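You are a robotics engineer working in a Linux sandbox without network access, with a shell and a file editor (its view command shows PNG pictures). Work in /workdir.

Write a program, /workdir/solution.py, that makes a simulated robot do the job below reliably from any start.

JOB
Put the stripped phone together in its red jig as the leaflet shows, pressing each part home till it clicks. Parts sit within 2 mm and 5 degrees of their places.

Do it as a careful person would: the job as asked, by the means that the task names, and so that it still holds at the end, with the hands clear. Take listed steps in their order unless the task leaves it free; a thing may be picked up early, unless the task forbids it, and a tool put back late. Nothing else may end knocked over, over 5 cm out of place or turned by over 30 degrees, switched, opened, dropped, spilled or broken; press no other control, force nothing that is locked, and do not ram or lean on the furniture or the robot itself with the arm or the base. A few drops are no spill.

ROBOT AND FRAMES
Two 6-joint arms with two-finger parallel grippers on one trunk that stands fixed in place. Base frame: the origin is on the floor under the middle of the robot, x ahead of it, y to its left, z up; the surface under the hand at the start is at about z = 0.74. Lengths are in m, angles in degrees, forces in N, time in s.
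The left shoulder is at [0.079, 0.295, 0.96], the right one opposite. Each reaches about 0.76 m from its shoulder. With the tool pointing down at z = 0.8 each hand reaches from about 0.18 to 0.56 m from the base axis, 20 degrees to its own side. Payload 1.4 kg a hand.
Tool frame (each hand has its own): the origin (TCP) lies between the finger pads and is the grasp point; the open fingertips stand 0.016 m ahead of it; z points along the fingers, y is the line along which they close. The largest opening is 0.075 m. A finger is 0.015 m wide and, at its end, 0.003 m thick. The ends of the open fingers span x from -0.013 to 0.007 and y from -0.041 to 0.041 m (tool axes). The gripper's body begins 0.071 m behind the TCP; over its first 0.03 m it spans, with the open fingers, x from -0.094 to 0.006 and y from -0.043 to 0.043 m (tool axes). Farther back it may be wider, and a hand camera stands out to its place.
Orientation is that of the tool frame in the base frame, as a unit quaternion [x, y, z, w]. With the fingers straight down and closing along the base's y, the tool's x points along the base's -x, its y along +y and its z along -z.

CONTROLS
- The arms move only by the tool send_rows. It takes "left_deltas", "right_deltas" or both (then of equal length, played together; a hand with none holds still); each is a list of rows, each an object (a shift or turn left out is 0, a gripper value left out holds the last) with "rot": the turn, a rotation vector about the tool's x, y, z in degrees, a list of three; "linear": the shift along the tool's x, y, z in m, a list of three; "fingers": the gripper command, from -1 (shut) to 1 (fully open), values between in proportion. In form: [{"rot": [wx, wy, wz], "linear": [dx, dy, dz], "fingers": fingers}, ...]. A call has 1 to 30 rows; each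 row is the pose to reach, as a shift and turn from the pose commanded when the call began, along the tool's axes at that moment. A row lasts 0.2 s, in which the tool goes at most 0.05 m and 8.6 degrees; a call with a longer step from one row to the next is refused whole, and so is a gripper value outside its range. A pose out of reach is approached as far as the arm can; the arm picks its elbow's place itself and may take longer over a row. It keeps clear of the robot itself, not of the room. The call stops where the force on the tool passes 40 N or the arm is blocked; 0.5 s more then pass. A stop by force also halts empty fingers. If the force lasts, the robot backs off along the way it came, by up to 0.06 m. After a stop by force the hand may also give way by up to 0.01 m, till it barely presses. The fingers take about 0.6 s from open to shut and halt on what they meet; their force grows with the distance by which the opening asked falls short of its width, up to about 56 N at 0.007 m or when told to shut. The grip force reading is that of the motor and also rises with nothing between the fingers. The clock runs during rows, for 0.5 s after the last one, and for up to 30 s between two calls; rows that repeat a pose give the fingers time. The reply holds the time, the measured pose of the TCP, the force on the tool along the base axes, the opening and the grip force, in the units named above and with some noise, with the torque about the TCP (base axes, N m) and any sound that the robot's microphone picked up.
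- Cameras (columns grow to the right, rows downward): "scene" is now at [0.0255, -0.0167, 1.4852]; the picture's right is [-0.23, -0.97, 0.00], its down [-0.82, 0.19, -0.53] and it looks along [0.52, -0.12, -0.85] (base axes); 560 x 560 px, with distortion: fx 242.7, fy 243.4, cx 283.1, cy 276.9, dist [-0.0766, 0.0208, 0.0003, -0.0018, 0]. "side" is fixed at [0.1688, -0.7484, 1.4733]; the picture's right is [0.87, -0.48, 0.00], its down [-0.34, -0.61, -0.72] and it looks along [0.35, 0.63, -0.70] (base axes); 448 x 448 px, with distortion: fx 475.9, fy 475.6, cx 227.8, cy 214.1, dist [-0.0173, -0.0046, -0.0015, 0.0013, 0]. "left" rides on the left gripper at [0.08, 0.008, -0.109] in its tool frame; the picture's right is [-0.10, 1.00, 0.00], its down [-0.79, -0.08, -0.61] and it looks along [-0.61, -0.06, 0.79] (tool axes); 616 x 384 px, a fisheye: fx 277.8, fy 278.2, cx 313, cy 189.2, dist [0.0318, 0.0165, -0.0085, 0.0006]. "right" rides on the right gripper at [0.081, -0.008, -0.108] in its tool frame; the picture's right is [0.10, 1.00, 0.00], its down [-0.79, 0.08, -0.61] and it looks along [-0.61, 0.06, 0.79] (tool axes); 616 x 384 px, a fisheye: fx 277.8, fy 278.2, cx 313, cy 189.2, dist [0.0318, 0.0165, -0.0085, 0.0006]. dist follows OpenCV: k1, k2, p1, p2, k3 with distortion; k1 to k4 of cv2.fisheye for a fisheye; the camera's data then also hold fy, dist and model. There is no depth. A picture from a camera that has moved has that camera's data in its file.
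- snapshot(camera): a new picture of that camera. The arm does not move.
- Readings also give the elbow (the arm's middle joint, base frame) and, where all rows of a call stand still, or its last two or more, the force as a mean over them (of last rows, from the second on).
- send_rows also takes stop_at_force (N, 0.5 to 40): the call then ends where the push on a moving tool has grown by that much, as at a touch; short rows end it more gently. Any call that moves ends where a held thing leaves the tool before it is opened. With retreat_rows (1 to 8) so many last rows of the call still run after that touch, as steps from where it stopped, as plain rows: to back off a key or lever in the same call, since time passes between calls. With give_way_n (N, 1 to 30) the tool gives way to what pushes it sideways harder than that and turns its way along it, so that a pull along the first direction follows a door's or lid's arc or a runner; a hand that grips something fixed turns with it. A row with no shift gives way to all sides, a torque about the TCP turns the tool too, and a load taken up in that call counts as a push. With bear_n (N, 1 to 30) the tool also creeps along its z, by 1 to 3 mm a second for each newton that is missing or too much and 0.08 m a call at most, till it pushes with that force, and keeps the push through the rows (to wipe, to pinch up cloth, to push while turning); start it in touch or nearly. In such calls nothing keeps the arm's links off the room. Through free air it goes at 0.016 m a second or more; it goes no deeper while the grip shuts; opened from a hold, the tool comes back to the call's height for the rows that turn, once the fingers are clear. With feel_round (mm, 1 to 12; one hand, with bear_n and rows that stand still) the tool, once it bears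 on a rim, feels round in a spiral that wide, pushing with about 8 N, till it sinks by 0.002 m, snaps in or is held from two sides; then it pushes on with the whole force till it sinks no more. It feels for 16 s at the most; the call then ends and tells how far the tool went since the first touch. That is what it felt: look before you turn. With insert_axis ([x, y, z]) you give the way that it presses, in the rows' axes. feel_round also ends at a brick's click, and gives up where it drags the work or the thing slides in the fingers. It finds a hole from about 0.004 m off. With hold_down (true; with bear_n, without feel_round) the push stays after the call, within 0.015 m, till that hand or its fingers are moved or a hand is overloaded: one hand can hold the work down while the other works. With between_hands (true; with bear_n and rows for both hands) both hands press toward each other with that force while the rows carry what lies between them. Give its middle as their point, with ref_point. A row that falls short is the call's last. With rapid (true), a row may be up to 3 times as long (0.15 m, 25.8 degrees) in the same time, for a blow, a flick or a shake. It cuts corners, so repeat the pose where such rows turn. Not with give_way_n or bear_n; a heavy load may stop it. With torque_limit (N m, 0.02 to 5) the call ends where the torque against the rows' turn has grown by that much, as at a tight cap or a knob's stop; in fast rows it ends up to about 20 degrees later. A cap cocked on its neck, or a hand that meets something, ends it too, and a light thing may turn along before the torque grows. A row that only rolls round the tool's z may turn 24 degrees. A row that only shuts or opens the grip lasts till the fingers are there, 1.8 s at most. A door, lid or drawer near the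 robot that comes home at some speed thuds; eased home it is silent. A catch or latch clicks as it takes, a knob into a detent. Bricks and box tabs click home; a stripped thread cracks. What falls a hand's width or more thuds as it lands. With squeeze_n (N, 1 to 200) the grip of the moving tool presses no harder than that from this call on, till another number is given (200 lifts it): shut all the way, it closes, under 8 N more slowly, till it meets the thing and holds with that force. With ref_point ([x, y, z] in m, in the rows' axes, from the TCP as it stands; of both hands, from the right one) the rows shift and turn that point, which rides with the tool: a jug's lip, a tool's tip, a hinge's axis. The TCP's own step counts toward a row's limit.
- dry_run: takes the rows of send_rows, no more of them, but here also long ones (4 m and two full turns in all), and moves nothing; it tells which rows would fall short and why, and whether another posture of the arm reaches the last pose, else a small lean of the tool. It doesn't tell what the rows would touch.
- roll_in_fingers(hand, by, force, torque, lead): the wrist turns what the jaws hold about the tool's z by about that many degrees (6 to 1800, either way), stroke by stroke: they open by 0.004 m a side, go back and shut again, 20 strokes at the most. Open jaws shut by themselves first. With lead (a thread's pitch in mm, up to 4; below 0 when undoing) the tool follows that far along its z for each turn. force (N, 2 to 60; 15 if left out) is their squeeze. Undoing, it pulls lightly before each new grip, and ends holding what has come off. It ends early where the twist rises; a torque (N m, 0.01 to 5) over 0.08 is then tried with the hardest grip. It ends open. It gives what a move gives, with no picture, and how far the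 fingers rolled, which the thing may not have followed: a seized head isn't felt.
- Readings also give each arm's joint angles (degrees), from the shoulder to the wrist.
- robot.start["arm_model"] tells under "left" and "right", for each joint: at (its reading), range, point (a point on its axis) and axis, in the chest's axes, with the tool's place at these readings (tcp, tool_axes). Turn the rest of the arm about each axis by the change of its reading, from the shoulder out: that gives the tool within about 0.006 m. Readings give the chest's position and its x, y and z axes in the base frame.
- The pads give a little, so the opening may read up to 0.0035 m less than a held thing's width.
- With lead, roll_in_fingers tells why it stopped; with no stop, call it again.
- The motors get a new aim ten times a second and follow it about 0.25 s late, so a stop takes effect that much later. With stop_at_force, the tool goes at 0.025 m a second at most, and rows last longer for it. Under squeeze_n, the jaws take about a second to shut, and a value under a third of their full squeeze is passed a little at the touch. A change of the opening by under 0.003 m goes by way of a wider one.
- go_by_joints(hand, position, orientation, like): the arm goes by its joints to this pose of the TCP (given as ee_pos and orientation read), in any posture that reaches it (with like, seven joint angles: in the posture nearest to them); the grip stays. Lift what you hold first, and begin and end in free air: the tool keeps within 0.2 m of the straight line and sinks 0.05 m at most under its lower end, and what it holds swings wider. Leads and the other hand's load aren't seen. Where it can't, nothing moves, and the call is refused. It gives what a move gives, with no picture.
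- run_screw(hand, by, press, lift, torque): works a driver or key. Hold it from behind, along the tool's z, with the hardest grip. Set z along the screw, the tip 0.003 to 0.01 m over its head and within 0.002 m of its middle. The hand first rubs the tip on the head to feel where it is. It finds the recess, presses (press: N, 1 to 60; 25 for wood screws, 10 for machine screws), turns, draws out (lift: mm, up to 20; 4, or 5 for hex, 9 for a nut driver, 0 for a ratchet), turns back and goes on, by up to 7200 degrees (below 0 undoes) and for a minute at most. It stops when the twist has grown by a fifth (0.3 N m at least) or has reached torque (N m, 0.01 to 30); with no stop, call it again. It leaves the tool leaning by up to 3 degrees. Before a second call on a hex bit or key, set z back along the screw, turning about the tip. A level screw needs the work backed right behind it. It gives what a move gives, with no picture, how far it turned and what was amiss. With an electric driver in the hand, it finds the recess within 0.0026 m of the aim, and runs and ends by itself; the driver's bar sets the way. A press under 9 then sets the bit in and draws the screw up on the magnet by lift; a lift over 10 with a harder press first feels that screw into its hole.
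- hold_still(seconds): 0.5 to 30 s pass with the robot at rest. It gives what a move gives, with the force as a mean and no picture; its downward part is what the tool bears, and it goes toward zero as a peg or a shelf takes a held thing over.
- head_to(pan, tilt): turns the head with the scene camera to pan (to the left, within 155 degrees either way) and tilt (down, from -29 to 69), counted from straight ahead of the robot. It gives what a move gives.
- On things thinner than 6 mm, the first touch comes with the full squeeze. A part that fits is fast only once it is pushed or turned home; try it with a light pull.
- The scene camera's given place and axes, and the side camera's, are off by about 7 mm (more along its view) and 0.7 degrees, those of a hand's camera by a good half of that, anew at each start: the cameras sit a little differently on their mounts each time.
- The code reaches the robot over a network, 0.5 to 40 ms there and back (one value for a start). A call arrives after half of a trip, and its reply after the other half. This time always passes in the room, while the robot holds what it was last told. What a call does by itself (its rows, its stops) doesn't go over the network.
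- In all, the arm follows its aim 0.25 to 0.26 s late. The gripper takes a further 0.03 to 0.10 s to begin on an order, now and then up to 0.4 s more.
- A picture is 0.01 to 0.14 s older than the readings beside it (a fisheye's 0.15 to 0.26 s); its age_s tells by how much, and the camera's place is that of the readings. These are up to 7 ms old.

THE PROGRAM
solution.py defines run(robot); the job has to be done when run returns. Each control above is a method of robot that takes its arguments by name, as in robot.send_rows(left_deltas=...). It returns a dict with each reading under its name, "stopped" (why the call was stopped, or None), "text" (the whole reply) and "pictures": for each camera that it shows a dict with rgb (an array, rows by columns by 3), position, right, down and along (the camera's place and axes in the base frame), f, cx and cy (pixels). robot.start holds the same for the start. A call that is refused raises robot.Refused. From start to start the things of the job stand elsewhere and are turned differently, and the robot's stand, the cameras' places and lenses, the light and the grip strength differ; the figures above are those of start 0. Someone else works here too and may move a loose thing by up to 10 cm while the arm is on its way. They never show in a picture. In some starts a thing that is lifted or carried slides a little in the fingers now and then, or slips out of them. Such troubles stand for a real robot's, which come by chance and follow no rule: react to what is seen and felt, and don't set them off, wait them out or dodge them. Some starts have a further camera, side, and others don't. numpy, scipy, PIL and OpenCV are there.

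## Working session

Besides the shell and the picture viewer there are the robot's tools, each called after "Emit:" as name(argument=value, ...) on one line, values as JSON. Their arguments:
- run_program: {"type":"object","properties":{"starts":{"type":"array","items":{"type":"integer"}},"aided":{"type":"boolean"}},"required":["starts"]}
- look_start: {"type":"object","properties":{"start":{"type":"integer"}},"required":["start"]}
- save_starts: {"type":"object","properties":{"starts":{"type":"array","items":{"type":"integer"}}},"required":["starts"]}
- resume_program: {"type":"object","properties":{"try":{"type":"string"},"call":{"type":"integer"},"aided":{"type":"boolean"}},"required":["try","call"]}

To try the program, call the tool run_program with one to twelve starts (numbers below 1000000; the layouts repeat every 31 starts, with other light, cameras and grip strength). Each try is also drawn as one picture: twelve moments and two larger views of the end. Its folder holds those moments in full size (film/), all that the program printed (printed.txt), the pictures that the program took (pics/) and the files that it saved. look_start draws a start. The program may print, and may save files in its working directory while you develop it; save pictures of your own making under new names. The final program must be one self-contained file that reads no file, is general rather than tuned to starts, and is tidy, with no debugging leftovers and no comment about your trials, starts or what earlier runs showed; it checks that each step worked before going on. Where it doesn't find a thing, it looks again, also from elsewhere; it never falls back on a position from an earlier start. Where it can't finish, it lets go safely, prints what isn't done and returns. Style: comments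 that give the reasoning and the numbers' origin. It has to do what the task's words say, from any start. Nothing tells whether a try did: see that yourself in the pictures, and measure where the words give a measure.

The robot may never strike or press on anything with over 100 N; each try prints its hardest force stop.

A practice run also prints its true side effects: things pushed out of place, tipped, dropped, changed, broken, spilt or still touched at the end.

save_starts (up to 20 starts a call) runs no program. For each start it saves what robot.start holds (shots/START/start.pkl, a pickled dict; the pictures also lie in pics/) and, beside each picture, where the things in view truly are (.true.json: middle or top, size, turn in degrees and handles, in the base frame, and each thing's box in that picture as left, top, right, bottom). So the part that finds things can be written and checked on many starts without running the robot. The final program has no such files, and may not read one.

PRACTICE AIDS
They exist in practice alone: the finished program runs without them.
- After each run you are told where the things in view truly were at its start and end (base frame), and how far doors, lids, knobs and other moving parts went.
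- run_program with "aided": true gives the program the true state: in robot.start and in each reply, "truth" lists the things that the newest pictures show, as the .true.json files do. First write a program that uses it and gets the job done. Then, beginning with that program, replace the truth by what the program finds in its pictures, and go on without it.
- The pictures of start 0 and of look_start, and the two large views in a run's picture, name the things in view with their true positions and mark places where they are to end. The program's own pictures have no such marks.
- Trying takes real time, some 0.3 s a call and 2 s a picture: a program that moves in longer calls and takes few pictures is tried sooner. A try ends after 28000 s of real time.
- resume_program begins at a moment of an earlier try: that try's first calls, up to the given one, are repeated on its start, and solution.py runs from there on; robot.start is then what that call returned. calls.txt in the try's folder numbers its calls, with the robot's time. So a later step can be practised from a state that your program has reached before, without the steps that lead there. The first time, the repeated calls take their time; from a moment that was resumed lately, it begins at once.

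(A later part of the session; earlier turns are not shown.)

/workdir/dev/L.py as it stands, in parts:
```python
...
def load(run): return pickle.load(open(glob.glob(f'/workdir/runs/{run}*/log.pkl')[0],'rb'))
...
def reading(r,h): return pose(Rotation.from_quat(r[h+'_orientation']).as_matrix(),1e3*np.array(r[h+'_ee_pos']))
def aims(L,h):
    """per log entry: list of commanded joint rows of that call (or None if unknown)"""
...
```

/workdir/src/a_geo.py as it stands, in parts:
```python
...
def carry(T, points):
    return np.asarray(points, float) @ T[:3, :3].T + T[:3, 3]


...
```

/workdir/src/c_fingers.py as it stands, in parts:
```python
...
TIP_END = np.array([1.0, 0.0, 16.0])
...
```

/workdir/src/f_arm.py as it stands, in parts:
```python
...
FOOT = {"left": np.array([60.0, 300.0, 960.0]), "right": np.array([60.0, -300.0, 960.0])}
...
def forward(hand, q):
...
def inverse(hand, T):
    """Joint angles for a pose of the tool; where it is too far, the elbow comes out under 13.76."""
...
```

Emit:
run_program(starts=[7,11,0,17], aided=true)

```text
start 7: the program ran to its end; ended at 969 s after 380 calls; force stops 0; side effects: none; picture: runs/019_start7/film.png
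truly, at the start (base frame, m): main camera middle [0.464, 0.139, 0.755], turned -94.0 degrees; green main board middle [0.522, 0.197, 0.755], turned -94.0 degrees; copper shield middle [0.578, 0.069, 0.754], turned -94.0 degrees; blue charging board middle [0.514, 0.074, 0.754], turned -94.0 degrees; black loudspeaker middle [0.586, 0.193, 0.755], turned -94.0 degrees; white phone battery middle [0.37, -0.358, 0.755], turned -85.0 degrees; orange flex strip middle [0.379, -0.464, 0.754], turned -85.0 degrees; black board cover middle [0.58, 0.131, 0.756], turned -94.0 degrees; silver inner frame middle [0.462, -0.403, 0.756], turned -85.0 degrees; grey back panel middle [0.558, -0.395, 0.754], turned -85.0 degrees; twin lens bezel middle [0.518, 0.135, 0.754], turned -94.0 degrees; bare chassis middle [0.528, -0.14, 0.75], turned -90.0 degrees; small parts rest middle [0.526, 0.135, 0.746], turned -94.0 degrees
truly, at the end (base frame, m): main camera middle [0.51, -0.084, 0.753], turned -90.0 degrees; green main board middle [0.536, -0.095, 0.752], turned -90.0 degrees; copper shield middle [0.54, -0.089, 0.754], turned -90.0 degrees; blue charging board middle [0.524, -0.194, 0.752], turned -90.0 degrees; black loudspeaker middle [0.545, -0.194, 0.753], turned -90.0 degrees; white phone battery middle [0.528, -0.149, 0.753], turned -90.0 degrees; orange flex strip middle [0.525, -0.149, 0.754], turned -90.0 degrees; black board cover middle [0.528, -0.095, 0.754], turned -90.0 degrees; silver inner frame middle [0.528, -0.14, 0.754], turned -90.0 degrees; grey back panel middle [0.528, -0.14, 0.758], turned -90.0 degrees; twin lens bezel middle [0.51, -0.092, 0.76], turned -90.0 degrees; large parts rest middle [0.466, -0.402, 0.746], turned -85.0 degrees;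 orange plug middle [0.429, 0.523, 0.745], turned -90.0 degrees; bare chassis middle [0.528, -0.14, 0.75], turned -90.0 degrees; small parts rest middle [0.526, 0.135, 0.746], turned -94.0 degrees
_rows] ['heard: snap']
   touch [-0.18  1.43  1.25  0.06  0.24 -0.08] [-0.1  0.   2. ]
   look 350 right ['jig'] innov [-0.03  0.37  0.04]
   HOME? ['snap'] TRUTH [0. 0. 0.] tilt 0 z [17. 19.]
===== lens bezel 350 885.8 12
   stage lens bezel [513.36 129.02 753.  ] -95.05416642286929 None
   relay left Grip(0, 0, 0)
   look 354 left ['small rest'] innov [-0.32 -0.4  -0.8 ]
   locate lens bezel 0.75 [ 0.5 -0.  -0. ]
      fit [0.43 0.22 0.47] 13.0 TRUTH abs [518. 136.] yaw -94.0 tilt 0 z [13. 15.]
   pick miss [ 0.1   0.99 -1.61 -0.32  0.08 -0.03] [ 0.4 -0.2  1.1]
   pick miss [ 0.18  0.38  0.44 -0.01 -0.1   0.05] [ 0.  -0.4  0.6]
   closed 14.1 16.1 [-0.15 -0.09 -0.57  0.08 -0.02  0.05]
   spot [370. -75.] -150.0 77.98673487242556 Grip(180, 0, 0)
   stage lens bezel [369.98 -75.26 740.  ] -150.1974540516412 Grip(180, 0, 0)
   look 363 right [] innov [0. 0. 0.]
   locate lens bezel 0.75 [ 4.  -0.5  0. ]
      fit [ 3.87 -0.48 -0.47] 0.0 TRUTH abs [378. -71.] yaw -149.0 tilt 0 z [0. 2.]
   pick miss [-0.88 -0.13 -0.11 -0.   -0.05 -0.1 ] [-0.5 -1.9  4. ]
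   closed 14.0 16.7 [-0.85  1.02 -0.07 -0.1  -0.09  0.27]
   look 367 right ['jig'] innov [ 0.16 -0.66 -0.65]
   held search 0.6651132009550704 [0.25 0.   0.  ]
   in hand [ 0.28 -0.   -0.02  0.   -0.08  0.05] [0.11 0.05 0.16 0.15 0.2  0.27] 14.0
      miss [ 1.83  0.41  5.72 -0.13 -0.26 -0.12] [-0.8  0.   0.4] TRUTH [2.2 0.8 0. ] tilt 0 z [23. 25.]
      miss [-0.62  0.72  5.96 -0.04  0.31  0.02] [-0.7 -1.4  0.6] 
      miss [-0.51  1.1   6.16  0.21  0.23  0.02] [-0.9 -1.1 -0.5] 
      miss [ 0.1  -0.45  3.35 -0.04 -0.35  0.04] [-0.8 -0.1  0.8] 
   look 371 right ['jig'] innov [ 0.22  0.08 -0.21]
   held search 0.6650376213699651 [0.25 0.   0.  ]
   in hand [ 0.31 -0.    0.03  0.02  0.04  0.04] [0.11 0.05 0.16 0.15 0.2  0.27] 14.0
      miss [ 0.03 -0.24  3.18  0.   -0.22  0.05] [-0.8 -0.1  0.8] TRUTH [ 0.2 -0.2  0. ] tilt 0 z [21. 23.]
   opened [-0.27  2.54  7.75  0.32  0.11  0.04]
   look 374 right ['jig'] innov [-0.52  0.3  -0.14]
   locate lens bezel 0.73 [-0.  0. -0.]
      fit [-0.34  0.05 -0.59] 19.5 TRUTH [ 0.2 -0.2  0. ] tilt 0 z [20. 22.]
   lies [-0.32 -0.2  -0.55]
   [376 send_rows] ['heard: snap']
   touch [-1.1   0.67  0.7   0.25  0.26  0.12] [-1.  -0.4  2.6]
   look 379 right ['jig'] innov [ 0.29 -0.25 -0.33]
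   HOME? ['snap'] TRUTH [ 0.2 -0.2  0. ] tilt 0 z [19. 21.]
rest back True clicks 13
real time 1316 {'go_by_joints': (2, 4), 'snapshot': (86, 166), 'send_rows': (292, 1007)} clock 969.3

start 11: the program ran to its end; ended at 1301 s after 501 calls; force stops 0; side effects: none; picture: runs/019_start11/film.png
truly, at the start (base frame, m): main camera middle [0.4, 0.168, 0.755], turned -108.0 degrees; macro camera middle [0.38, 0.109, 0.755], turned -108.0 degrees; green main board middle [0.471, 0.21, 0.755], turned -108.0 degrees; copper shield middle [0.492, 0.072, 0.754], turned -108.0 degrees; vibration motor middle [0.419, 0.227, 0.755], turned -108.0 degrees; blue charging board middle [0.431, 0.092, 0.754], turned -108.0 degrees; black loudspeaker middle [0.531, 0.189, 0.755], turned -108.0 degrees; white phone battery middle [0.395, -0.332, 0.755], turned -92.0 degrees; orange flex strip middle [0.391, -0.438, 0.754], turned -92.0 degrees; black board cover middle [0.51, 0.131, 0.756], turned -108.0 degrees; silver inner frame middle [0.481, -0.388, 0.756], turned -92.0 degrees; grey back panel middle [0.577, -0.392, 0.754], turned -92.0 degrees; twin lens bezel middle [0.451, 0.151, 0.754], turned -108.0 degrees; small parts rest middle [0.459, 0.148, 0.746], turned -108.0 degrees; orange plug middle [0.379, 0.523, 0.745], turned -90.0 degrees; bare chassis middle [0.478, -0.14, 0.75], turned -90.0 degrees
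truly, at the end (base frame, m): main camera middle [0.46, -0.084, 0.753], turned -90.0 degrees; green main board middle [0.486, -0.095, 0.752], turned -91.0 degrees; copper shield middle [0.49, -0.089, 0.754], turned -90.0 degrees; blue charging board middle [0.474, -0.194, 0.752], turned -90.0 degrees; black loudspeaker middle [0.495, -0.194, 0.753], turned -90.0 degrees; white phone battery middle [0.478, -0.149, 0.753], turned -90.0 degrees; orange flex strip middle [0.475, -0.149, 0.754], turned -90.0 degrees; black board cover middle [0.478, -0.095, 0.754], turned -90.0 degrees; silver inner frame middle [0.478, -0.14, 0.754], turned -90.0 degrees; grey back panel middle [0.548, -0.392, 0.752], turned -93.0 degrees; twin lens bezel middle [0.451, 0.151, 0.754], turned -109.0 degrees; large parts rest middle [0.487, -0.389, 0.746], turned -93.0 degrees; orange plug middle [0.379, 0.523, 0.745], turned -90.0 degrees; bare chassis middle [0.478, -0.14, 0.75], turned -90.0 degrees; small parts rest middle [0.458, 0.148, 0.746], turned -108.0 degrees; microscope head middle [0.51, -0.72, 0.818], turned -90.0 degrees
.85 -6.5   0.93  0.61  0.03] [-2.  -0.1  7. ]
   pick miss [-0.23 -3.01 -7.25  0.76  0.45 -0.05] [-0.5 -0.2  4.5]
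   closed 45.1 0.4 [ 0.15 -8.1  -7.25  1.88  0.73  0.  ]
Trying again: the fingers missed the back panel
   stage back panel [ 542.5  -397.38  744.3 ] -94.24627223104751 Grip(180, 0, 0)
   look 474 right ['large rest'] innov [-0.02  0.24 -0.02]
   locate back panel 0.59 [-1.81  1.81  0.  ]
      fit [-0.7   0.24  0.28] 4.2999999999999545 TRUTH abs [ 549. -392.] yaw -93.0 tilt 11 z [ 5. 19.]
   pick miss [-1.69 -2.46 -7.05  0.57  0.24  0.15] [-3.4  1.1  6.5]
   pick miss [-0.6  -3.1  -7.12  0.59  0.4  -0.01] [-1.8  0.9  5.8]
   pick miss [ 0.03 -2.32 -6.89  0.51  0.64  0.15] [-1.2  0.8  5.9]
   pick miss [-0.12 -4.21 -6.85  0.91  0.54  0.06] [0.6 0.5 7.4]
   pick miss [ 0.21 -3.72 -6.94  0.68  0.8  -0.01] [0.9 0.6 7.9]
   pick miss [ 0.32 -2.32 -7.2   0.6   0.56  0.07] [-1.6  0.1  7.3]
   pick miss [-0.09 -2.81 -6.9   0.67  0.47  0.07] [-1.9  0.1  4.9]
   pick miss [-0.29 -2.99 -7.17  0.75  0.55 -0.01] [0.  0.8 7. ]
   pick miss [ 0.21 -3.22 -7.07  0.68  0.64 -0.01] [-1.   0.4  6. ]
   pick miss [-0.68 -2.98 -7.07  0.67  0.64  0.15] [-2.2  0.6  5.8]
   closed 34.7 0.0 [-0.51 -9.65 -6.93  2.19  0.83  0.27]
Trying again: the fingers missed the back panel
   stage back panel [ 542.79 -396.7   744.3 ] -93.9657887081918 Grip(180, 0, 0)
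   look 488 right ['large rest'] innov [ 0.44 -0.3   0.94]
   locate back panel 0.59 [-1.81 -0.   -0.  ]
      fit [ 0.39 -1.63 -0.21] 4.2999999999999545 TRUTH abs [ 548. -392.] yaw -93.0 tilt 11 z [ 5. 19.]
   pick miss [-1.14 -3.32 -8.06  0.68  0.16  0.04] [-0.2 -0.7  7.5]
   pick miss [-0.59 -3.49 -7.71  0.85  0.81  0.27] [-4.   1.1  6.9]
   pick miss [-1.16 -4.51 -8.01  0.84  0.31  0.03] [-0.2 -0.5  6.2]
   pick miss [-0.42 -3.52 -7.77  0.77  0.56  0.11] [ 0.2 -0.3  7.5]
   pick miss [ 0.08 -3.66 -7.97  0.7   0.64  0.11] [0.7 0.3 6.1]
   pick miss [ 0.68 -3.69 -7.84  0.7   0.81  0.36] [-2.   0.3  7.4]
   pick miss [ 0.38 -3.17 -7.8   0.62  0.56  0.03] [-1.3 -0.3  6. ]
   pick miss [ 0.16 -3.57 -7.9   0.69  0.48  0.11] [-0.9  1.   6.3]
   pick miss [-1.24 -4.48 -7.45  0.93  0.55  0.03] [-1.1  0.4  7.2]
   pick miss [-1.42 -3.87 -7.87  0.85  0.48 -0.05] [-1.   0.9  6.7]
   closed 39.9 0.5 [-2.25 -9.78 -7.63  2.12  0.75 -0.08]
Trying again: the fingers missed the back panel
FAILED back panel
rest back True clicks 11
real time 1625 {'go_by_joints': (3, 4), 'snapshot': (100, 202), 'send_rows': (398, 1238)} clock 1300.6

start 0: the program ran to its end; ended at 951 s after 368 calls; force stops 0; side effects: none; picture: runs/019_start0/film.png
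truly, at the start (base frame, m): main camera middle [0.437, 0.115, 0.755], turned -92.0 degrees; macro camera middle [0.435, 0.053, 0.755], turned -92.0 degrees; green main board middle [0.493, 0.175, 0.755], turned -92.0 degrees; copper shield middle [0.553, 0.049, 0.754], turned -92.0 degrees; blue charging board middle [0.489, 0.051, 0.754], turned -92.0 degrees; black loudspeaker middle [0.557, 0.173, 0.755], turned -92.0 degrees; white phone battery middle [0.424, -0.37, 0.755], turned -83.0 degrees; orange flex strip middle [0.436, -0.475, 0.754], turned -83.0 degrees; black board cover middle [0.553, 0.111, 0.756], turned -92.0 degrees; silver inner frame middle [0.517, -0.411, 0.756], turned -83.0 degrees; grey back panel middle [0.612, -0.4, 0.754], turned -83.0 degrees; twin lens bezel middle [0.491, 0.113, 0.754], turned -92.0 degrees; small parts rest middle [0.499, 0.113, 0.746], turned -92.0 degrees; bare chassis middle [0.478, -0.14, 0.75], turned -90.0 degrees; orange plug middle [0.379, 0.523, 0.745], turned -90.0 degrees
truly, at the end (base frame, m): main camera middle [0.46, -0.084, 0.753], turned -92.0 degrees; green main board middle [0.486, -0.095, 0.752], turned -90.0 degrees; copper shield middle [0.49, -0.089, 0.754], turned -91.0 degrees; blue charging board middle [0.474, -0.194, 0.752], turned -91.0 degrees; black loudspeaker middle [0.495, -0.194, 0.753], turned -92.0 degrees; white phone battery middle [0.478, -0.149, 0.753], turned -90.0 degrees; orange flex strip middle [0.475, -0.149, 0.754], turned -90.0 degrees; black board cover middle [0.478, -0.095, 0.754], turned -91.0 degrees; silver inner frame middle [0.478, -0.14, 0.754], turned -90.0 degrees; grey back panel middle [0.478, -0.14, 0.758], turned -90.0 degrees; twin lens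 bezel middle [0.46, -0.092, 0.76], turned -90.0 degrees; orange plug middle [0.379, 0.523, 0.745], turned -90.0 degrees; large parts rest middle [0.521, -0.411, 0.746], turned -83.0 degrees; bare chassis middle [0.478, -0.14, 0.75], turned -90.0 degrees; small parts rest middle [0.499, 0.113, 0.746], turned -92.0 degrees; microscope head middle [0.51, -0.72, 0.818], turned -90.0 degrees
] tilt 0 z [17. 19.]
===== lens bezel 338 870.7 12
   stage lens bezel [484.22 108.76 753.  ] -92.96835902313346 Grip(180, 36, 0)
   relay left Grip(90, 0, 0)
   look 341 left ['small rest'] innov [ 0.18  0.08 -0.7 ]
   locate lens bezel 0.74 [-0. -0. -0.]
      fit [ 0.05  0.7  -1.34] 13.0 TRUTH abs [491. 114.] yaw -92.0 tilt 0 z [13. 15.]
   pick miss [-0.28 -0.76  0.31  0.09 -0.06 -0.13] [ 0.  -0.7  0.7]
   closed 29.1 16.4 [-2.39 -2.03 -2.14  0.05 -0.51 -0.01]
   spot [340. -75.] -90.0 80.62007207121462 Grip(90, 0, 0)
   stage lens bezel [341.16 -75.43 740.  ] -89.88778420694268 Grip(90, 0, 0)
   look 348 right ['jig'] innov [ 0.94 -1.07 -0.54]
   locate lens bezel 0.75 [ 3. -1.  0.]
      fit [ 3.2  -0.89  0.04] 0.0 TRUTH abs [351. -72.] yaw -89.0 tilt 0 z [0. 2.]
   pick miss [ 0.53 -0.15  0.7   0.27  0.02 -0.07] [ 2.5 -0.1  5.3]
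   closed 29.0 16.6 [ 0.36  2.41  0.92 -0.18 -0.1   0.06]
   look 352 right ['jig'] innov [-0.21 -0.08  0.16]
   held search 0.6988377011867231 [0.   0.25 0.  ]
   in hand [-0.07  0.23  0.07 -0.05  0.    0.02] [0.04 0.1  0.16 0.22 0.15 0.23] 29.0
      miss [ 1.8   0.08  9.69  0.22 -0.03 -0.14] [ 0.2 -0.8  1.2] TRUTH [ 1.2 -0.2  0. ] tilt 0 z [28. 30.]
      miss [0.03 0.26 6.   0.1  0.2  0.08] [0.5 0.  1.3] 
      miss [-0.05  1.01  3.55  0.23 -0.14  0.09] [-0.2 -0.5  1.6] 
      miss [ 1.28 -0.9   1.82 -0.12 -0.03 -0.03] [-1.2 -1.   0.7] 
      miss [-1.37 -0.07  4.07  0.13 -0.28 -0.25] [0.3 0.4 0.1] 
      miss [-0.91  1.78  4.27  0.22  0.32  0.08] [-0.4  1.1  1.3] 
      miss [ 0.51 -0.03  4.45  0.11 -0.03 -0.03] [-1.1 -0.1  0.7] TRUTH [ 0.2 -0.2  0. ] tilt 0 z [22. 24.]
   look 359 right ['jig'] innov [0.09 0.05 0.3 ]
   held search 0.7222968683413161 [0.   0.25 0.  ]
   in hand [-0.08  0.28  0.07 -0.05  0.01 -0.06] [0.04 0.1  0.16 0.22 0.15 0.22] 29.0
      miss [ 0.53  0.18  4.74  0.19 -0.01 -0.05] [-1.1 -0.1  0.7] TRUTH [ 0.2 -0.2  0. ] tilt 0 z [22. 24.]
   opened [ 1.01  0.14  5.26  0.07 -0.01 -0.05]
   look 362 right ['jig'] innov [-0.24 -0.29 -0.09]
   locate lens bezel 0.77 [-0.  0. -0.]
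      fit [0.31 0.42 0.12] 19.5 TRUTH [ 0.2 -0.2  0. ] tilt 0 z [20. 22.]
   lies [0.97 0.66 0.07]
   [364 send_rows] ['heard: snap']
   touch [-0.57  0.35  0.99 -0.01 -0.07  0.07] [ 0.4 -0.3  1.9]
   look 367 right ['jig'] innov [0.15 0.18 0.01]
   HOME? ['snap'] TRUTH [ 0.2 -0.2  0. ] tilt 0 z [19. 21.]
rest back True clicks 13
real time 1300 {'go_by_joints': (2, 4), 'snapshot': (85, 169), 'send_rows': (281, 981)} clock 951.2

start 17: the program ran to its end; ended at 730 s after 297 calls; force stops 0; side effects: none; picture: runs/019_start17/film.png
truly, at the start (base frame, m): main camera middle [0.459, 0.048, 0.755], turned -69.0 degrees; green main board middle [0.488, 0.125, 0.755], turned -69.0 degrees; copper shield middle [0.591, 0.032, 0.754], turned -69.0 degrees; blue charging board middle [0.532, 0.009, 0.754], turned -69.0 degrees; black loudspeaker middle [0.547, 0.148, 0.755], turned -69.0 degrees; white phone battery middle [0.492, -0.294, 0.755], turned -112.0 degrees; orange flex strip middle [0.452, -0.392, 0.754], turned -112.0 degrees; black board cover middle [0.568, 0.089, 0.756], turned -69.0 degrees; silver inner frame middle [0.554, -0.375, 0.756], turned -112.0 degrees; grey back panel middle [0.642, -0.412, 0.754], turned -112.0 degrees; twin lens bezel middle [0.51, 0.067, 0.754], turned -69.0 degrees; small parts rest middle [0.517, 0.07, 0.746], turned -69.0 degrees; bare chassis middle [0.578, -0.14, 0.75], turned -90.0 degrees
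truly, at the end (base frame, m): main camera middle [0.538, -0.082, 0.756], turned -93.0 degrees; macro camera middle [0.537, -0.098, 0.756], turned -92.0 degrees; green main board middle [0.563, -0.095, 0.753], turned -92.0 degrees; copper shield middle [0.568, -0.089, 0.755], turned -93.0 degrees; vibration motor middle [0.437, 0.106, 0.755], turned -69.0 degrees; blue charging board middle [0.546, -0.193, 0.754], turned -93.0 degrees; black loudspeaker middle [0.566, -0.194, 0.753], turned -94.0 degrees; white phone battery middle [0.492, -0.294, 0.755], turned -112.0 degrees; orange flex strip middle [0.452, -0.392, 0.754], turned -112.0 degrees; black board cover middle [0.567, 0.089, 0.756], turned -69.0 degrees; silver inner frame middle [0.554, -0.375, 0.756], turned -112.0 degrees; grey back panel middle [0.642, -0.412, 0.754], turned -112.0 degrees; twin lens bezel middle [0.509, 0.067, 0.754], turned -69.0 degrees; large parts rest middle [0.557, -0.377, 0.746], turned -112.0 degrees; orange plug middle [0.479, 0.523, 0.745], turned -90.0 degrees; bare chassis middle [0.553, -0.139, 0.752], turned -93.0 degrees
51 [ 0.  -8.  -5.6]
      fit [-0.21 -9.07 -1.35] 12.0 TRUTH [ 0.88 -0.56  0.  ] tilt 2 z [11. 15.]
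   pick miss [-1.7  -1.69 -1.31 -0.1  -0.12  0.09] [-0.3 -0.7  0.8]
   pick miss [ 1.6  -0.93  1.22  0.16  0.34  0.06] [0.9 0.4 0.7]
   pick miss [ 1.02 -0.02 -0.13 -0.2   0.22 -0.01] [ 0.7 -0.1  0.6]
   closed 16.9 16.7 [ 1.19 -1.92 -0.03 -0.08  0.11  0.09]
   [278 send_rows] ['stopped in row 6 (right hand): the held thing left the tool; the commanded pose is now the measured one']
Trying again: the right arm stopped: stopped in row 6 (right hand): the held thing left the tool; the commanded pose is now the measured one
   stage charging board [ 555.48 -202.15  752.  ] -92.33100683518401 Grip(90, 12, 0)
   look 281 right ['jig', 'large rest'] innov [0.73 0.63 0.2 ]
   locate charging board 0.61 [-1.5 -8.   0. ]
      fit [-1.57 -8.01  0.05] 12.0 TRUTH [0.94 0.39 1.  ] tilt 2 z [12. 15.]
   pick miss [-0.75  0.05 -2.34  0.04  0.08 -0.11] [0.1 0.4 0.4]
   pick miss [-1.14  0.1  -0.83  0.01 -0.26 -0.34] [0.9 0.5 0.7]
   pick miss [ 0.18 -0.25  1.48  0.27  0.31 -0.14] [2.9 0.2 2.2]
   pick miss [ 1.01 -0.44  0.21  0.39  0.2  -0.16] [-2.5 -0.8  0.2]
   closed 17.2 16.3 [ 0.95 -1.41  0.03  0.28  0.2  -0.03]
   [287 send_rows] ['stopped in row 6 (right hand): the held thing left the tool; the commanded pose is now the measured one']
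Trying again: the right arm stopped: stopped in row 6 (right hand): the held thing left the tool; the commanded pose is now the measured one
   stage charging board [ 543.56 -202.93  752.  ] -92.1988215802677 Grip(90, 12, 0)
   look 290 right ['jig', 'large rest'] innov [0.76 0.77 0.33]
   locate charging board 0.73 [-2.5 -3.5 -0. ]
      fit [-2.69 -3.1  -1.88] 12.0 TRUTH [0.94 0.39 1.  ] tilt 3 z [12. 15.]
   pick miss [-3.52  0.73 -1.53 -0.04 -0.55  0.3 ] [-0.2 -0.4  0.9]
   pick miss [-0.95  0.01 -0.82 -0.06 -0.2   0.08] [-1.  -0.2  1.2]
   pick miss [-2.38  0.39 -0.92  0.05 -0.33  0.06] [0.5 0.4 0.5]
   pick miss [-0.29  0.17 -0.62  0.08  0.01  0.17] [-1.   0.  -0.2]
   closed 16.9 16.5 [-0.56 -0.78 -0.26  0.07  0.01  0.18]
   [296 send_rows] ['stopped in row 5 (right hand): the held thing left the tool; the commanded pose is now the measured one']
Trying again: the right arm stopped: stopped in row 5 (right hand): the held thing left the tool; the commanded pose is now the measured one
FAILED charging board
rest back True clicks 6
real time 1017 {'go_by_joints': (2, 4), 'snapshot': (54, 114), 'send_rows': (241, 771)} clock 730.4
```

View /workdir/runs/019_start0/film.png

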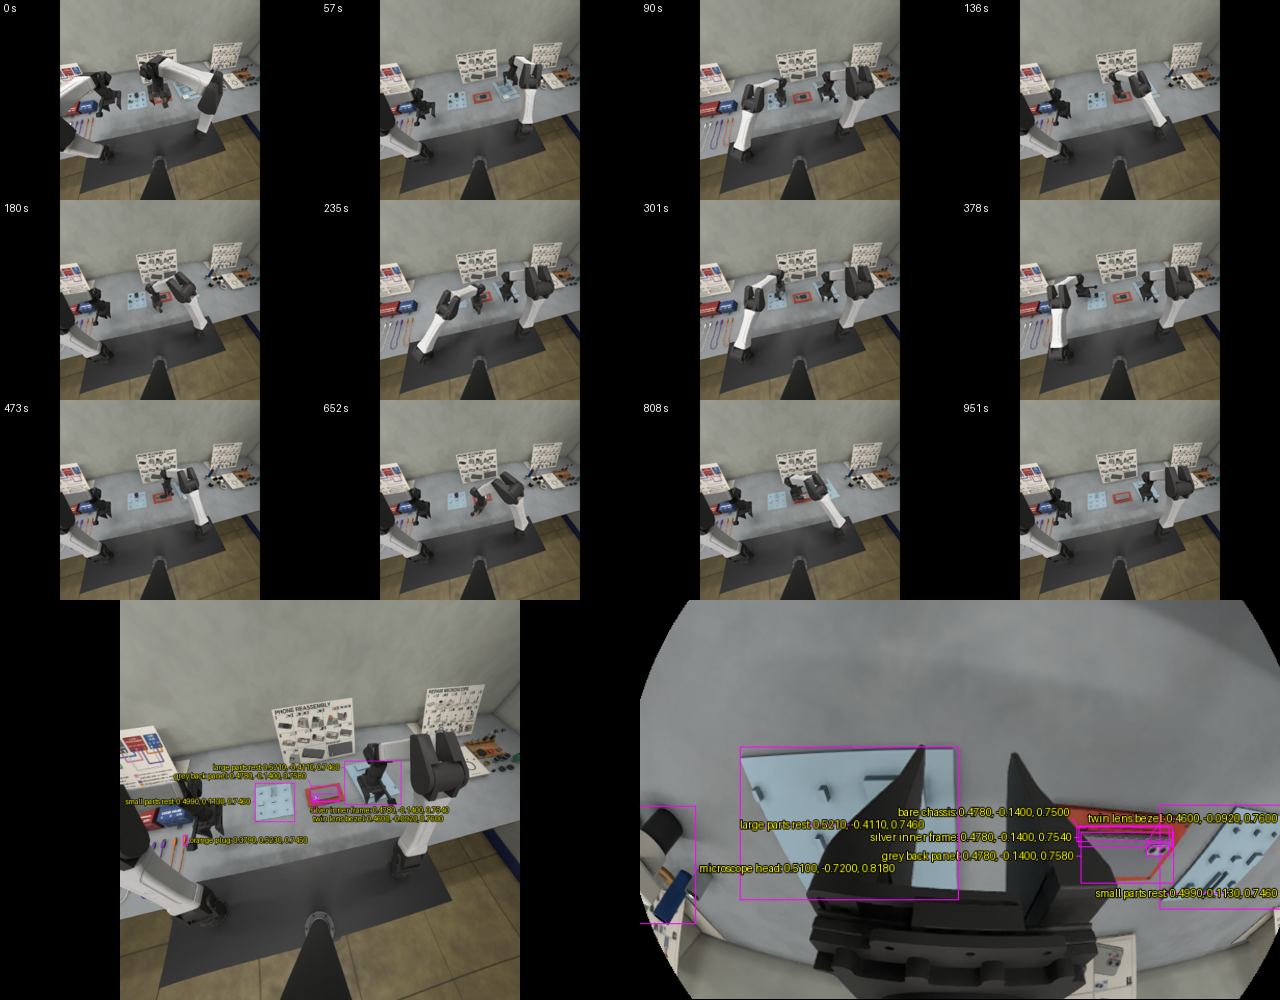

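```bash
cd /workdir; tail -22 /tmp/mon.txt | head -16; grep -n -E "=====|Trying|heard|mend" runs/019_start17/printed.txt | cut -c1-200; awk '/===== charging/{f=1} f' runs/019_start17/printed.txt | cut -c1-200 | head -90
```

```text
  RSS %CPU COMMAND
14656  0.3 /process_api --firecracker-init --addr 0.0.0.0:2024 --max-ws-buffer-size 32768 --block-lo
 4972  0.0 bash /dev/fd/3
20:01:04
Mem:            3987         363        3468          13         378        3623
  RSS %CPU COMMAND
14612  0.3 /process_api --firecracker-init --addr 0.0.0.0:2024 --max-ws-buffer-size 32768 --block-lo
 4972  0.0 bash /dev/fd/3
 3972  0.0 ps -eo rss,pcpu,args --sort=-rss
20:02:04
Mem:            3987         355        3483          13         371        3631
12:===== macro camera 20 72.8 0
51:   [51 send_rows] ['heard: snap']
55:===== main camera 54 159.3 1
85:   [79 send_rows] ['heard: snap']
89:===== main board 82 232.4 2
124:   [109 send_rows] ['heard: snap']
128:===== copper shield 112 312.8 3
159:   [135 send_rows] ['heard: snap']
163:===== loudspeaker 138 383.7 4
183:   [154 send_rows] ['heard: snap']
200:===== charging board 166 459.9 5
230:   [188 send_rows] ['heard: snap']
233:Trying again: the right arm stopped: stopped in row 3 (right hand): the held thing left the tool; the commanded pose is now the measured one
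246:Trying again: the right arm stopped: stopped in row 5 (right hand): the held thing left the tool; the commanded pose is now the measured one
263:Trying again: the right arm stopped: stopped in row 5 (right hand): the held thing left the tool; the commanded pose is now the measured one
274:Trying again: the fingers missed the charging board
284:Trying again: the fingers missed the charging board
292:Trying again: the right arm stopped: stopped in row 4 (right hand): the held thing left the tool; the commanded pose is now the measured one
302:Trying again: the right arm stopped: stopped in row 5 (right hand): the held thing left the tool; the commanded pose is now the measured one
313:Trying again: the right arm stopped: stopped in row 5 (right hand): the held thing left the tool; the commanded pose is now the measured one
321:Trying again: the right arm stopped: stopped in row 6 (right hand): the held thing left the tool; the commanded pose is now the measured one
332:Trying again: the right arm stopped: stopped in row 6 (right hand): the held thing left the tool; the commanded pose is now the measured one
342:Trying again: the right arm stopped: stopped in row 6 (right hand): the held thing left the tool; the commanded pose is now the measured one
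353:Trying again: the right arm stopped: stopped in row 6 (right hand): the held thing left the tool; the commanded pose is now the measured one
364:Trying again: the right arm stopped: stopped in row 5 (right hand): the held thing left the tool; the commanded pose is now the measured one
===== charging board 166 459.9 5
   stage charging board [523.05  -1.44 753.  ] -70.61078910241757 Grip(90, 20, 0)
   relay right Grip(90, 20, 0)
   look 168 right ['small rest', 'jig'] innov [-0.61 -4.95 -2.23]
   locate charging board 0.76 [ 0.  -0.5  0. ]
      fit [-0.08  0.24  0.42] 13.0 TRUTH abs [531.   9.] yaw -69.0 tilt 0 z [13. 16.]
   pick miss [ 0.11 -1.04  0.41  0.02 -0.13  0.25] [0.7 0.8 1.2]
   closed 17.2 16.6 [ 1.61 -2.13  2.57  0.02 -0.    0.39]
   spot [ 370. -100.] -90.0 78.84222608769903 Grip(90, 12, 0)
   stage charging board [370.39 -98.12 740.  ] -89.85360845232486 Grip(90, 12, 0)
   look 175 right [] innov [0. 0. 0.]
   locate charging board 0.76 [0.  0.5 0. ]
      fit [0.16 1.12 0.65] 0.0 TRUTH abs [381. -94.] yaw -89.0 tilt 0 z [0. 3.]
   pick miss [ 0.03  0.95  0.63 -0.04  0.   -0.01] [ 1.3 -0.9  3.7]
   closed 17.1 17.0 [ 0.13  1.46  0.73 -0.15 -0.    0.01]
   look 179 right ['jig', 'large rest'] innov [1.   3.66 0.01]
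   held search 0.5775611956043823 [-0.5  -0.25  0.  ]
   in hand [-0.34 -0.24 -0.    0.02  0.01 -0.25] [0.07 0.14 0.14 0.2  0.15 0.39] 17.1
      miss [-3.82  0.86  7.44  0.25  0.41 -0.14] [-0.4 -0.9  0.8] TRUTH [-3.2  0.5 -1. ] tilt 0 z [18. 21.]
      miss [ 0.13 -0.82  5.87  0.12  0.3  -0.04] [-0.9 -0.5  0. ] 
      miss [ 1.12 -1.95  3.38 -0.23 -0.04 -0.06] [-3.7 -1.3  0.6] 
      miss [0.56 0.8  4.71 0.02 0.07 0.06] [0.3 1.3 0. ] 
      miss [-0.31  1.88  6.55  0.24  0.07  0.07] [0.  0.  0.4] 
      miss [-0.51  1.01  6.51  0.02  0.31 -0.04] [ 0.9 -0.2  0.4] 
      miss [-0.37 -0.36  4.28 -0.21  0.18  0.18] [-1.8 -0.9  1. ] TRUTH [ 0.8 -0.5  0. ] tilt 1 z [14. 17.]
   look 186 right ['jig', 'large rest'] innov [0.47 0.13 0.17]
   held search 0.6209296895741175 [-0.25 -1.25  0.  ]
   in hand [-0.06 -1.38  0.01  0.3   0.01  0.15] [0.06 0.13 0.14 0.2  0.15 0.38] 17.0
      miss [-0.07 -1.06  4.45  0.15  0.18  0.58] [-1.8 -0.9  1. ] TRUTH [ 0.8 -0.5  0. ] tilt 1 z [14. 17.]
      miss [-0.44  0.84  7.66  0.14  0.08  0.11] [ 0.1  0.3 -0.2] 
   [188 send_rows] ['heard: snap']
      miss [-0.23 -0.79  1.66  0.14 -0.02 -0.01] [ 2.6 -0.1  1.4] 
   [189 send_rows] ['stopped in row 3 (right hand): the held thing left the tool; the commanded pose is now the measured one']
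Trying again: the right arm stopped: stopped in row 3 (right hand): the held thing left the tool; the commanded pose is now the measured one
   stage charging board [ 568.33 -201.32  752.  ] -89.46686987854946 Grip(90, 12, 0)
   look 192 right ['jig', 'large rest'] innov [-0.85  0.56 -0.55]
   locate charging board 0.7 [ 0.5 -2.   0. ]
      fit [ 0.42 -1.54 -0.31] 12.0 TRUTH [ 0.74 -0.44  0.  ] tilt 2 z [11. 14.]
   pick miss [ 3.06 -1.57  1.58  0.28  0.72  0.19] [-2.6 -1.   0. ]
   pick miss [-0.38 -0.73 -1.88 -0.09  0.03 -0.  ] [-2.8 -1.   0.5]
   pick miss [-0.04 -0.69 -0.7   0.13 -0.08 -0.15] [-1.1 -0.6  0.4]
   pick miss [-0.25 -0.59 -1.17  0.16 -0.08  0.08] [ 1.1 -0.4  1.1]
   pick miss [ 0.54  0.59 -1.21 -0.3   0.25  0.15] [-0.4 -1.1  1.3]
   pick miss [ 0.87 -0.95 -0.76  0.16  0.14  0.08] [-0.3 -0.4  0.4]
   closed 17.1 16.3 [ 2.11 -2.68  0.46 -0.07  0.37  0.23]
   [200 send_rows] ['stopped in row 5 (right hand): the held thing left the tool; the commanded pose is now the measured one']
Trying again: the right arm stopped: stopped in row 5 (right hand): the held thing left the tool; the commanded pose is now the measured one
   stage charging board [ 566.74 -204.44  752.  ] -89.98256678203524 Grip(90, 12, 0)
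   look 203 right ['jig', 'large rest'] innov [0.55 0.15 1.2 ]
   locate charging board 0.66 [-3.  -4.5 -0. ]
      fit [-2.73 -4.23 -1.61] 12.0 TRUTH [ 0.8 -0.5  0. ] tilt 0 z [10. 13.]
   pick miss [0.18 0.52 3.01 0.01 0.36 0.14] [-1.  -0.3  1.8]
   pick miss [ 0.19  0.21  3.06 -0.1   0.25  0.16] [-4.8 -1.2  1. ]
   pick miss [ 0.44  0.85  2.84 -0.01  0.12 -0.09] [ 0.9 -0.4  2.4]
   pick miss [ 1.18  0.5   2.58  0.23  0.12 -0.12] [1.4 0.  2.4]
   pick miss [ 0.88  0.41  2.6  -0.    0.02 -0.09] [0.2 0.8 1.2]
   pick miss [ 0.94  0.27  2.8  -0.01  0.25 -0.09] [-2.6 -1.8  0.6]
   pick miss [-0.26  0.14  1.92 -0.12  0.25  0.04] [0.1 0.1 1. ]
   pick miss [ 0.46 -1.    2.48  0.22  0.25 -0.  ] [ 0.7 -0.9  1.1]
   pick miss [1.16 0.04 2.45 0.14 0.25 0.12] [-0.4  0.   1. ]
   pick miss [-0.41  1.34  0.79  0.11  0.01 -0.11] [0.6 0.4 1. ]
   closed 17.0 17.1 [-0.65 -0.12  1.14  0.23  0.01 -0.01]
   [215 send_rows] ['stopped in row 5 (right hand): the held thing left the tool; the commanded pose is now the measured one']
Trying again: the right arm stopped: stopped in row 5 (right hand): the held thing left the tool; the commanded pose is now the measured one
   stage charging board [ 565.38 -203.1   752.  ] -91.62034982311012 Grip(90, 12, 0)
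   look 218 right ['jig', 'large rest'] innov [-0.25  0.37 -0.99]
   locate charging board 0.76 [-1.5 -2.5 -0. ]
      fit [-1.56 -2.16  0.62] 12.0 TRUTH [0.8 0.5 0. ] tilt 0 z [10. 13.]
   pick miss [-1.32  0.32 -5.29  0.11 -0.35 -0.26] [0.1 0.4 0.6]
   pick miss [ 1.25 -0.08 -1.46  0.06  0.09  0.22] [-2.4 -0.2 -0.1]
   pick miss [-1.18  0.53 -3.31  0.11 -0.24 -0.26] [ 0.1 -0.3  1. ]
   pick miss [ 0.02  0.25 -1.1   0.15  0.09  0.09] [-1.9  0.1  0.2]
   pick miss [ 0.29  0.4  -0.72  0.26 -0.02 -0.04] [-2.8 -1.   0.2]
   closed 0.1 0.0 [ 1.39  0.05 -1.87  0.35  0.32 -0.17]
Trying again: the fingers missed the charging board
   stage charging board [ 563.27 -201.47  752.  ] -91.00163916042374 Grip(90, 12, 0)
   look 227 right ['jig', 'large rest'] innov [0.22 0.33 0.32]
   locate charging board 0.75 [ 0.  -0.5  0. ]
      fit [ 0.06 -0.07 -0.37] 12.0 TRUTH [0.8 0.5 0. ] tilt 0 z [10. 13.]
   pick miss [-0.81  0.64 -2.67  0.08 -0.3  -0.26] [ 0.4 -0.4  1.2]
   pick miss [ 1.23  0.12  1.11 -0.    0.04 -0.01] [ 1.2 -0.6  0.7]
   pick miss [-0.9   0.68 -1.28  0.12 -0.08  0.08] [1.3 0.1 0.1]
   pick miss [ 0.4   0.1  -0.49 -0.14  0.15 -0.11] [1.7 0.3 0.9]
   closed 0.0 43.4 [ 2.47  0.46 -0.27 -0.12  0.39  0.01]
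Trying again: the fingers missed the charging board
   stage charging board [ 563.2  -201.53  752.  ] -91.37399418910942 Grip(90, 12, 0)
   look 235 right ['jig', 'large rest'] innov [ 0.98 -0.13  0.75]
   locate charging board 0.75 [-0.5 -0.5 -0. ]
      fit [-0.23 -0.11  0.67] 12.0 TRUTH [0.8 0.5 0. ] tilt 0 z [10. 13.]
   pick miss [ 0.65 -0.59  0.16  0.02  0.08  0.05] [-1.4 -0.1  0.4]
```

```bash
cd /workdir; grep -n -E "=====|Trying|heard|mend" runs/019_start11/printed.txt | cut -c1-200; awk '/===== inner/{f=1} f' runs/019_start11/printed.txt | cut -c1-200 | head -90
```

```text
12:===== macro camera 21 74.5 0
63:   [55 send_rows] ['heard: snap']
67:===== main camera 58 157.5 1
96:   [81 send_rows] ['heard: snap']
100:===== main board 84 221.2 2
112:Trying again: the main board isn't there
138:   [112 send_rows] ['heard: snap']
142:===== copper shield 115 318.1 3
173:   [140 send_rows] ['heard: snap']
177:===== loudspeaker 143 390.3 4
206:   [165 send_rows] ['heard: snap']
210:===== charging board 168 456.6 5
244:   [194 send_rows] ['heard: snap']
248:===== vibration motor 197 530.0 6
279:   [221 send_rows] ['heard: snap']
283:===== battery 224 593.2 7
310:   [241 send_rows] ['heard: snap']
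314:===== flex strip 244 634.1 8
336:   [258 send_rows] ['heard: snap']
340:===== board cover 261 669.8 9
374:   [289 send_rows] ['heard: snap']
378:===== inner frame 292 751.9 10
406:Trying again: the right hand's way leads into the bench
435:   [329 send_rows] ['heard: snap']
439:===== back panel 332 839.7 11
446:Trying again: the fingers missed the back panel
454:Trying again: the right arm stopped: stopped in row 7 (right hand): the held thing left the tool; the commanded pose is now the measured one
474:Trying again: the fingers missed the back panel
490:Trying again: the fingers missed the back panel
506:Trying again: the fingers missed the back panel
522:Trying again: the fingers missed the back panel
538:Trying again: the fingers missed the back panel
554:Trying again: the fingers missed the back panel
570:Trying again: the fingers missed the back panel
586:Trying again: the fingers missed the back panel
602:Trying again: the fingers missed the back panel
618:Trying again: the fingers missed the back panel
634:Trying again: the fingers missed the back panel
===== inner frame 292 751.9 10
   stage inner frame [ 475.03 -394.25  753.  ] -94.58384024608074 Grip(180, 0, 0)
   look 294 right ['large rest'] innov [0.74 1.25 1.95]
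   locate inner frame 0.79 [ 0. -0.  0.]
      fit [-0.45  0.02  0.19] 13.0 TRUTH abs [ 481. -388.] yaw -92.0 tilt 0 z [13. 19.]
   pick miss [ 0.16  1.36  0.61 -0.17 -0.06  0.19] [-0.2  0.6  0.7]
   closed 61.400000000000006 15.7 [ 0.65  1.24  0.34 -0.09  0.01  0.35]
   look 298 right ['jig'] innov [0.14 6.5  0.13]
   held search 0.8742895031021348 [0.9 0.  0. ]
   in hand [ 0.62 -0.06  0.9   0.18 -0.52  0.37] [0.02 0.01 0.03 0.1  0.03 0.02] 61.400000000000006
      miss [-6.94 -0.05 11.62  0.35  0.71  0.58] [-0.1  0.1  0.2] TRUTH [1. 0. 0.] tilt 0 z [20. 28.]
      miss [-1.21  1.94  8.    0.15  0.12  0.08] [0.9 0.3 2.3] 
      miss [-0.29  0.2   8.39 -0.   -0.21  0.08] [ 1.4 -0.5  2.6] 
      miss [-0.41  0.12  7.91  0.15  0.12 -0.  ] [1.6 0.5 1.5] 
   look 302 right ['jig'] innov [-0.68  0.08 -0.51]
   held search 0.8830955901668448 [0. 0. 0.]
   in hand [ 0.53 -0.03  0.92  0.2  -0.03  0.35] [0.01 0.01 0.02 0.08 0.02 0.01] 61.400000000000006
      miss [-0.5  -0.57  7.42  0.1   0.44 -0.11] [1.6 0.5 1.5] TRUTH [7. 0. 0.] tilt 0 z [17. 24.]
   opened [ 0.63 -1.3   7.15 -0.06  0.44 -0.2 ]
   look 305 right ['jig'] innov [ 0.26 -0.38 -0.02]
   locate inner frame 0.79 [ 0. -0.  0.]
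      fit [ 0.2  -0.25 -0.14] 12.0 TRUTH [ 7. -1.  0.] tilt 3 z [10. 23.]
   lies [-0.29 -0.82 -0.26]
   look 307 right ['jig', 'large rest'] innov [-0.72 -3.98 -0.47]
   touch [-0.64  1.04  2.06 -0.09 -0.18 -0.04] [2.2 0.5 2.7]
   press 4 [-1.13  1.54  2.94 -0.09 -0.18  0.13] [-0.4  0.7  5.3]
   press 6 [-1.62  1.75  3.34 -0.1  -0.18  0.13] [-0.1 -0.4  8. ]
   press 9 [-1.9   2.14  3.74 -0.09 -0.01  0.29] [-1.5 -1.8  9.8]
Trying again: the right hand's way leads into the bench
   stage inner frame [ 476.92 -146.54  752.  ] -92.58275385796954 Grip(180, 0, 0)
   look 313 right ['jig'] innov [-0.73 -1.24 -0.38]
   locate inner frame 0.82 [ 5.43  1.81 -0.  ]
      fit [7.22 2.01 0.12] 12.0 TRUTH [8. 1. 0.] tilt 3 z [10. 23.]
   pick miss [-0.1   0.15 -0.23  0.04  0.06 -0.22] [-0.1 -0.5  0.6]
   closed 61.6 15.6 [ 0.1   0.24 -0.72  0.04  0.06 -0.06]
   look 317 right ['jig'] innov [0.76 1.11 0.2 ]
   held search 0.7817061397349072 [0.9 0.  0. ]
   in hand [-0.19  0.02  1.61 -0.01  2.95  0.86] [0.02 0.01 0.03 0.1  0.03 0.02] 61.6
      miss [-2.38  0.67 13.04  0.41  2.95  0.85] [0.5 0.1 0.5] TRUTH [-1.  1.  1.] tilt 3 z [20. 33.]
      miss [0.24 0.55 8.13 0.09 0.25 0.03] [1. 0. 1.] 
   look 319 right ['jig'] innov [ 0.12 -0.86 -0.32]
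   held search 0.7712733375831234 [0.9 0.  0. ]
   in hand [-0.17  0.04  1.67 -0.02  2.92  0.84] [0.01 0.01 0.02 0.09 0.02 0.01] 61.6
      miss [ 1.1   0.74  7.87  0.06  0.1  -0.01] [1. 0. 1.] TRUTH [2. 1. 0.] tilt 0 z [18. 25.]
      miss [ 1.38 -1.28  4.86 -0.33 -0.15 -0.02] [-1.5 -0.8  0.8] 
      miss [-0.05  0.18  8.16  0.15 -0.31 -0.  ] [0.8 0.2 1.5] 
   look 322 right ['jig'] innov [-0.06 -0.11 -0.03]
   held search 0.7621191430407671 [0.9 0.  0. ]
   in hand [-0.15  0.03  1.66 -0.03  2.9   0.84] [0.02 0.01 0.03 0.09 0.03 0.01] 61.6
      miss [ 0.08  0.12  8.12  0.11 -0.31 -0.02] [0.8 0.2 1.5] TRUTH [1. 0. 0.] tilt 0 z [18. 25.]
   opened [ 0.4  -0.6   8.14  0.03 -0.39 -0.03]
   look 325 right ['jig'] innov [-0.15  0.03 -0.03]
   locate inner frame 0.81 [0. 0. 0.]
      fit [-0.2  -0.15 -0.05] 12.0 TRUTH [1. 0. 0.] tilt 0 z [12. 18.]
   lies [-0.15 -0.02 -0.07]
   look 327 right ['jig', 'large rest'] innov [ 0.39 -0.24  0.99]
   touch [-0.06  1.7   1.76 -0.17 -0.05  0.05] [ 0.8 -0.6  2.5]
   [329 send_rows] ['heard: snap']
   press 4 [-0.95  1.42  2.36 -0.02 -0.21  0.04] [3.  0.6 5.3]
   look 332 right ['jig'] innov [-0.35 -0.33 -0.64]
   HOME? ['snap'] TRUTH [0. 0. 0.] tilt 0 z [10. 17.]
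===== back panel 332 839.7 11
   stage back panel [ 567.63 -401.65  753.  ] -94.56305090474838 Grip(180, 0, 0)
   look 334 right ['large rest'] innov [1.2  1.49 1.85]
   locate back panel 0.77 [ 1.81 -0.    0.  ]
      fit [ 0.38  0.31 -0.04] 13.0 TRUTH abs [ 577. -392.] yaw -92.0 tilt 0 z [13. 15.]
   pick miss [-0.04 -0.62 -0.71  0.1  -0.   -0.02] [0.5 0.  1.2]
   closed 44.4 0.1 [ 0.53 -1.76 -2.76  0.26  0.16 -0.02]
Trying again: the fingers missed the back panel
   stage back panel [ 571.04 -400.2   753.  ] -94.57805980372372 Grip(180, 0, 0)
   look 339 right ['large rest'] innov [0.33 0.04 0.22]
   locate back panel 0.74 [ 1.81 -9.06  0.  ]
      fit [ 0.44 -8.89 -0.18] 13.0 TRUTH abs [ 567. -391.] yaw -93.0 tilt 0 z [13. 15.]
   pick miss [ 0.11 -1.03 -1.83  0.26 -0.06  0.19] [ 0.6 -0.7  0.5]
   pick miss [-0.48  0.93  0.54 -0.22  0.13 -0.04] [-2.8  0.2 -0.1]
   [342 send_rows] ['stopped in row 7 (right hand): the held thing left the tool; the commanded pose is now the measured one']
Trying again: the right arm stopped: stopped in row 7 (right hand): the held thing left the tool; the commanded pose is now the measured one
   stage back panel [ 562.15 -399.94  753.  ] -94.75598881430689 Grip(180, 0, 0)
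   look 346 right ['large rest'] innov [-0.02  0.51  0.57]
   locate back panel 0.71 [  1.81 -12.68   2.05]
      fit [  1.66 -12.31   1.81] 13.0 TRUTH abs [ 554. -390.] yaw -92.0 tilt 14 z [ 5. 22.]
   stage back panel [ 549.74 -400.57  753.  ] -92.9473474793391 Grip(180, 0, 0)
   look 348 right ['large rest'] innov [0.6  0.26 1.6 ]
   locate back panel 0.68 [ 0. -0. -0.]
      fit [ 0.13 -0.89 -0.48] 13.0 TRUTH abs [ 554. -390.] yaw -92.0 tilt 14 z [ 5. 22.]
   pick miss [ 0.05 -0.06 -2.02  0.24 -0.02 -0.1 ] [-0.7  0.5  1.4]
   pick miss [ 0.49 -1.86 -1.99  0.08 -0.02 -0.17] [ 2.  -0.3  3.7]
   pick miss [-0.39 -1.09 -1.87  0.23 -0.18 -0.09] [ 0.6 -0.1  3.4]
   pick miss [ 1.1  -1.55 -2.05  0.17  0.06 -0.17] [-2.6 -0.2  1.5]
   pick miss [-0.09 -1.2  -2.05  0.24 -0.02  0.07] [2.3 0.9 3. ]
```

```bash
cd /workdir; sed -n 100,125p runs/019_start11/printed.txt | cut -c1-200; cat > dev/g1.py <<'EOF'
exec(open('/workdir/dev/L.py').read())
for run in sys.argv[1:]:
    L=load(run)
    for h in FOOT:
        A=aims(L,h); prev=None
        for i,(t,r,c) in enumerate(L):
            if c and c[0]=='send_rows' and h+'_deltas' in c[1]:
                rows=c[1][h+'_deltas']
                if len(rows) in (2,7) and 'fingers' in rows[0] and rows[0]==rows[-1] and A[i][0] is not None and prev is not None:
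                    r0=L[prev][1]; q0=inverse(h,reading(r0,h)); q1=inverse(h,reading(r,h))
                    d=carry(forward(h,q1),TIP_END)-carry(forward(h,q0),TIP_END)
                    print(run[3:],i,h[0],'%-9s'%t[:9],'shut' if len(rows)==7 else 'open','aim0-q',A[prev][0]-q0,'aim1-q',(A[i][0]-q0)[1:4],'dq',q1-q0,'d',d,'F0',r0[h+'_force'],'F1',r[h+'_force'])
                prev=i
EOF
python3 dev/g1.py 019_start7 019_start0 019_start11 019_start17 > /tmp/g1.txt; grep shut /tmp/g1.txt | grep -E "aim1-q \[ ?-?0\. +-?0\. +-?0\. ?\]" | sed 's/aim1-q[^]]*]//' | cut -c1-210
```

```text
===== main board 84 221.2 2
   stage main board [479.62 206.58 753.  ] -109.73952046844869 None
   relay left Grip(90, 0, 0)
   look 87 left ['small rest'] innov [-0.11 -0.45  1.38]
   locate main board 0.66 [ 0.   -0.62  0.  ]
      fit [ 0.    0.27 -0.42] 13.0 TRUTH abs [471. 210.] yaw -108.0 tilt 0 z [13. 16.]
   pick miss [-0.39  0.37  0.16 -0.06 -0.26 -0.16] [0.5 0.1 0.9]
   closed 35.4 16.6 [-0.27  0.43  0.48 -0.04 -0.15 -0.05]
   spot [340. -75.] -90.0 80.38350742972906 Grip(90, 4, 0)
   stage main board [340.31 -75.82 740.  ] -90.04190450236777 Grip(90, 4, 0)
   look 94 right [] innov [0. 0. 0.]
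   locate main board 0.22 [18.46 23.39  0.  ]
Trying again: the main board isn't there
   look 96 right ['jig', 'small rest'] innov [-0.57  0.39 -0.32]
   hunt [394.9 -90.6] -90.04190450236783 0.7371903232854415
   stage main board [394.9 -90.6 740. ] -90.04190450236783 Grip(90, 4, 0)
   look 98 right ['jig'] innov [ 0.28 -0.16  0.56]
   locate main board 0.7 [-0.    3.69  0.  ]
      fit [-0.27  4.43 -0.84] 0.0 TRUTH [ -3.8 -89.9   1. ] tilt 0 z [0. 3.]
   pick miss [ 0.28 -0.47  1.49  0.08  0.1   0.04] [ 0.4 -1.4  4.1]
   closed 35.3 15.5 [ 0.29 -0.28  1.7   0.2   0.1   0.04]
   look 102 right ['jig'] innov [ 0.8  -1.78 -0.2 ]
   held search 0.5412052940795872 [0. 0. 0.]
   in hand [-0.01 -0.19  0.13  0.23 -0.02  0.65] [0.05 0.16 0.19 0.27 0.15 0.2 ] 35.1
      miss [ 1.47  0.87  9.42  0.36 -0.04  0.48] [0.7 0.1 1.1] TRUTH [1.2 0.1 0. ] tilt 0 z [20. 24.]
      miss [-0.15 -0.38  4.17 -0.11 -0.04 -0.1 ] [2.2 0.4 0.4] 
```

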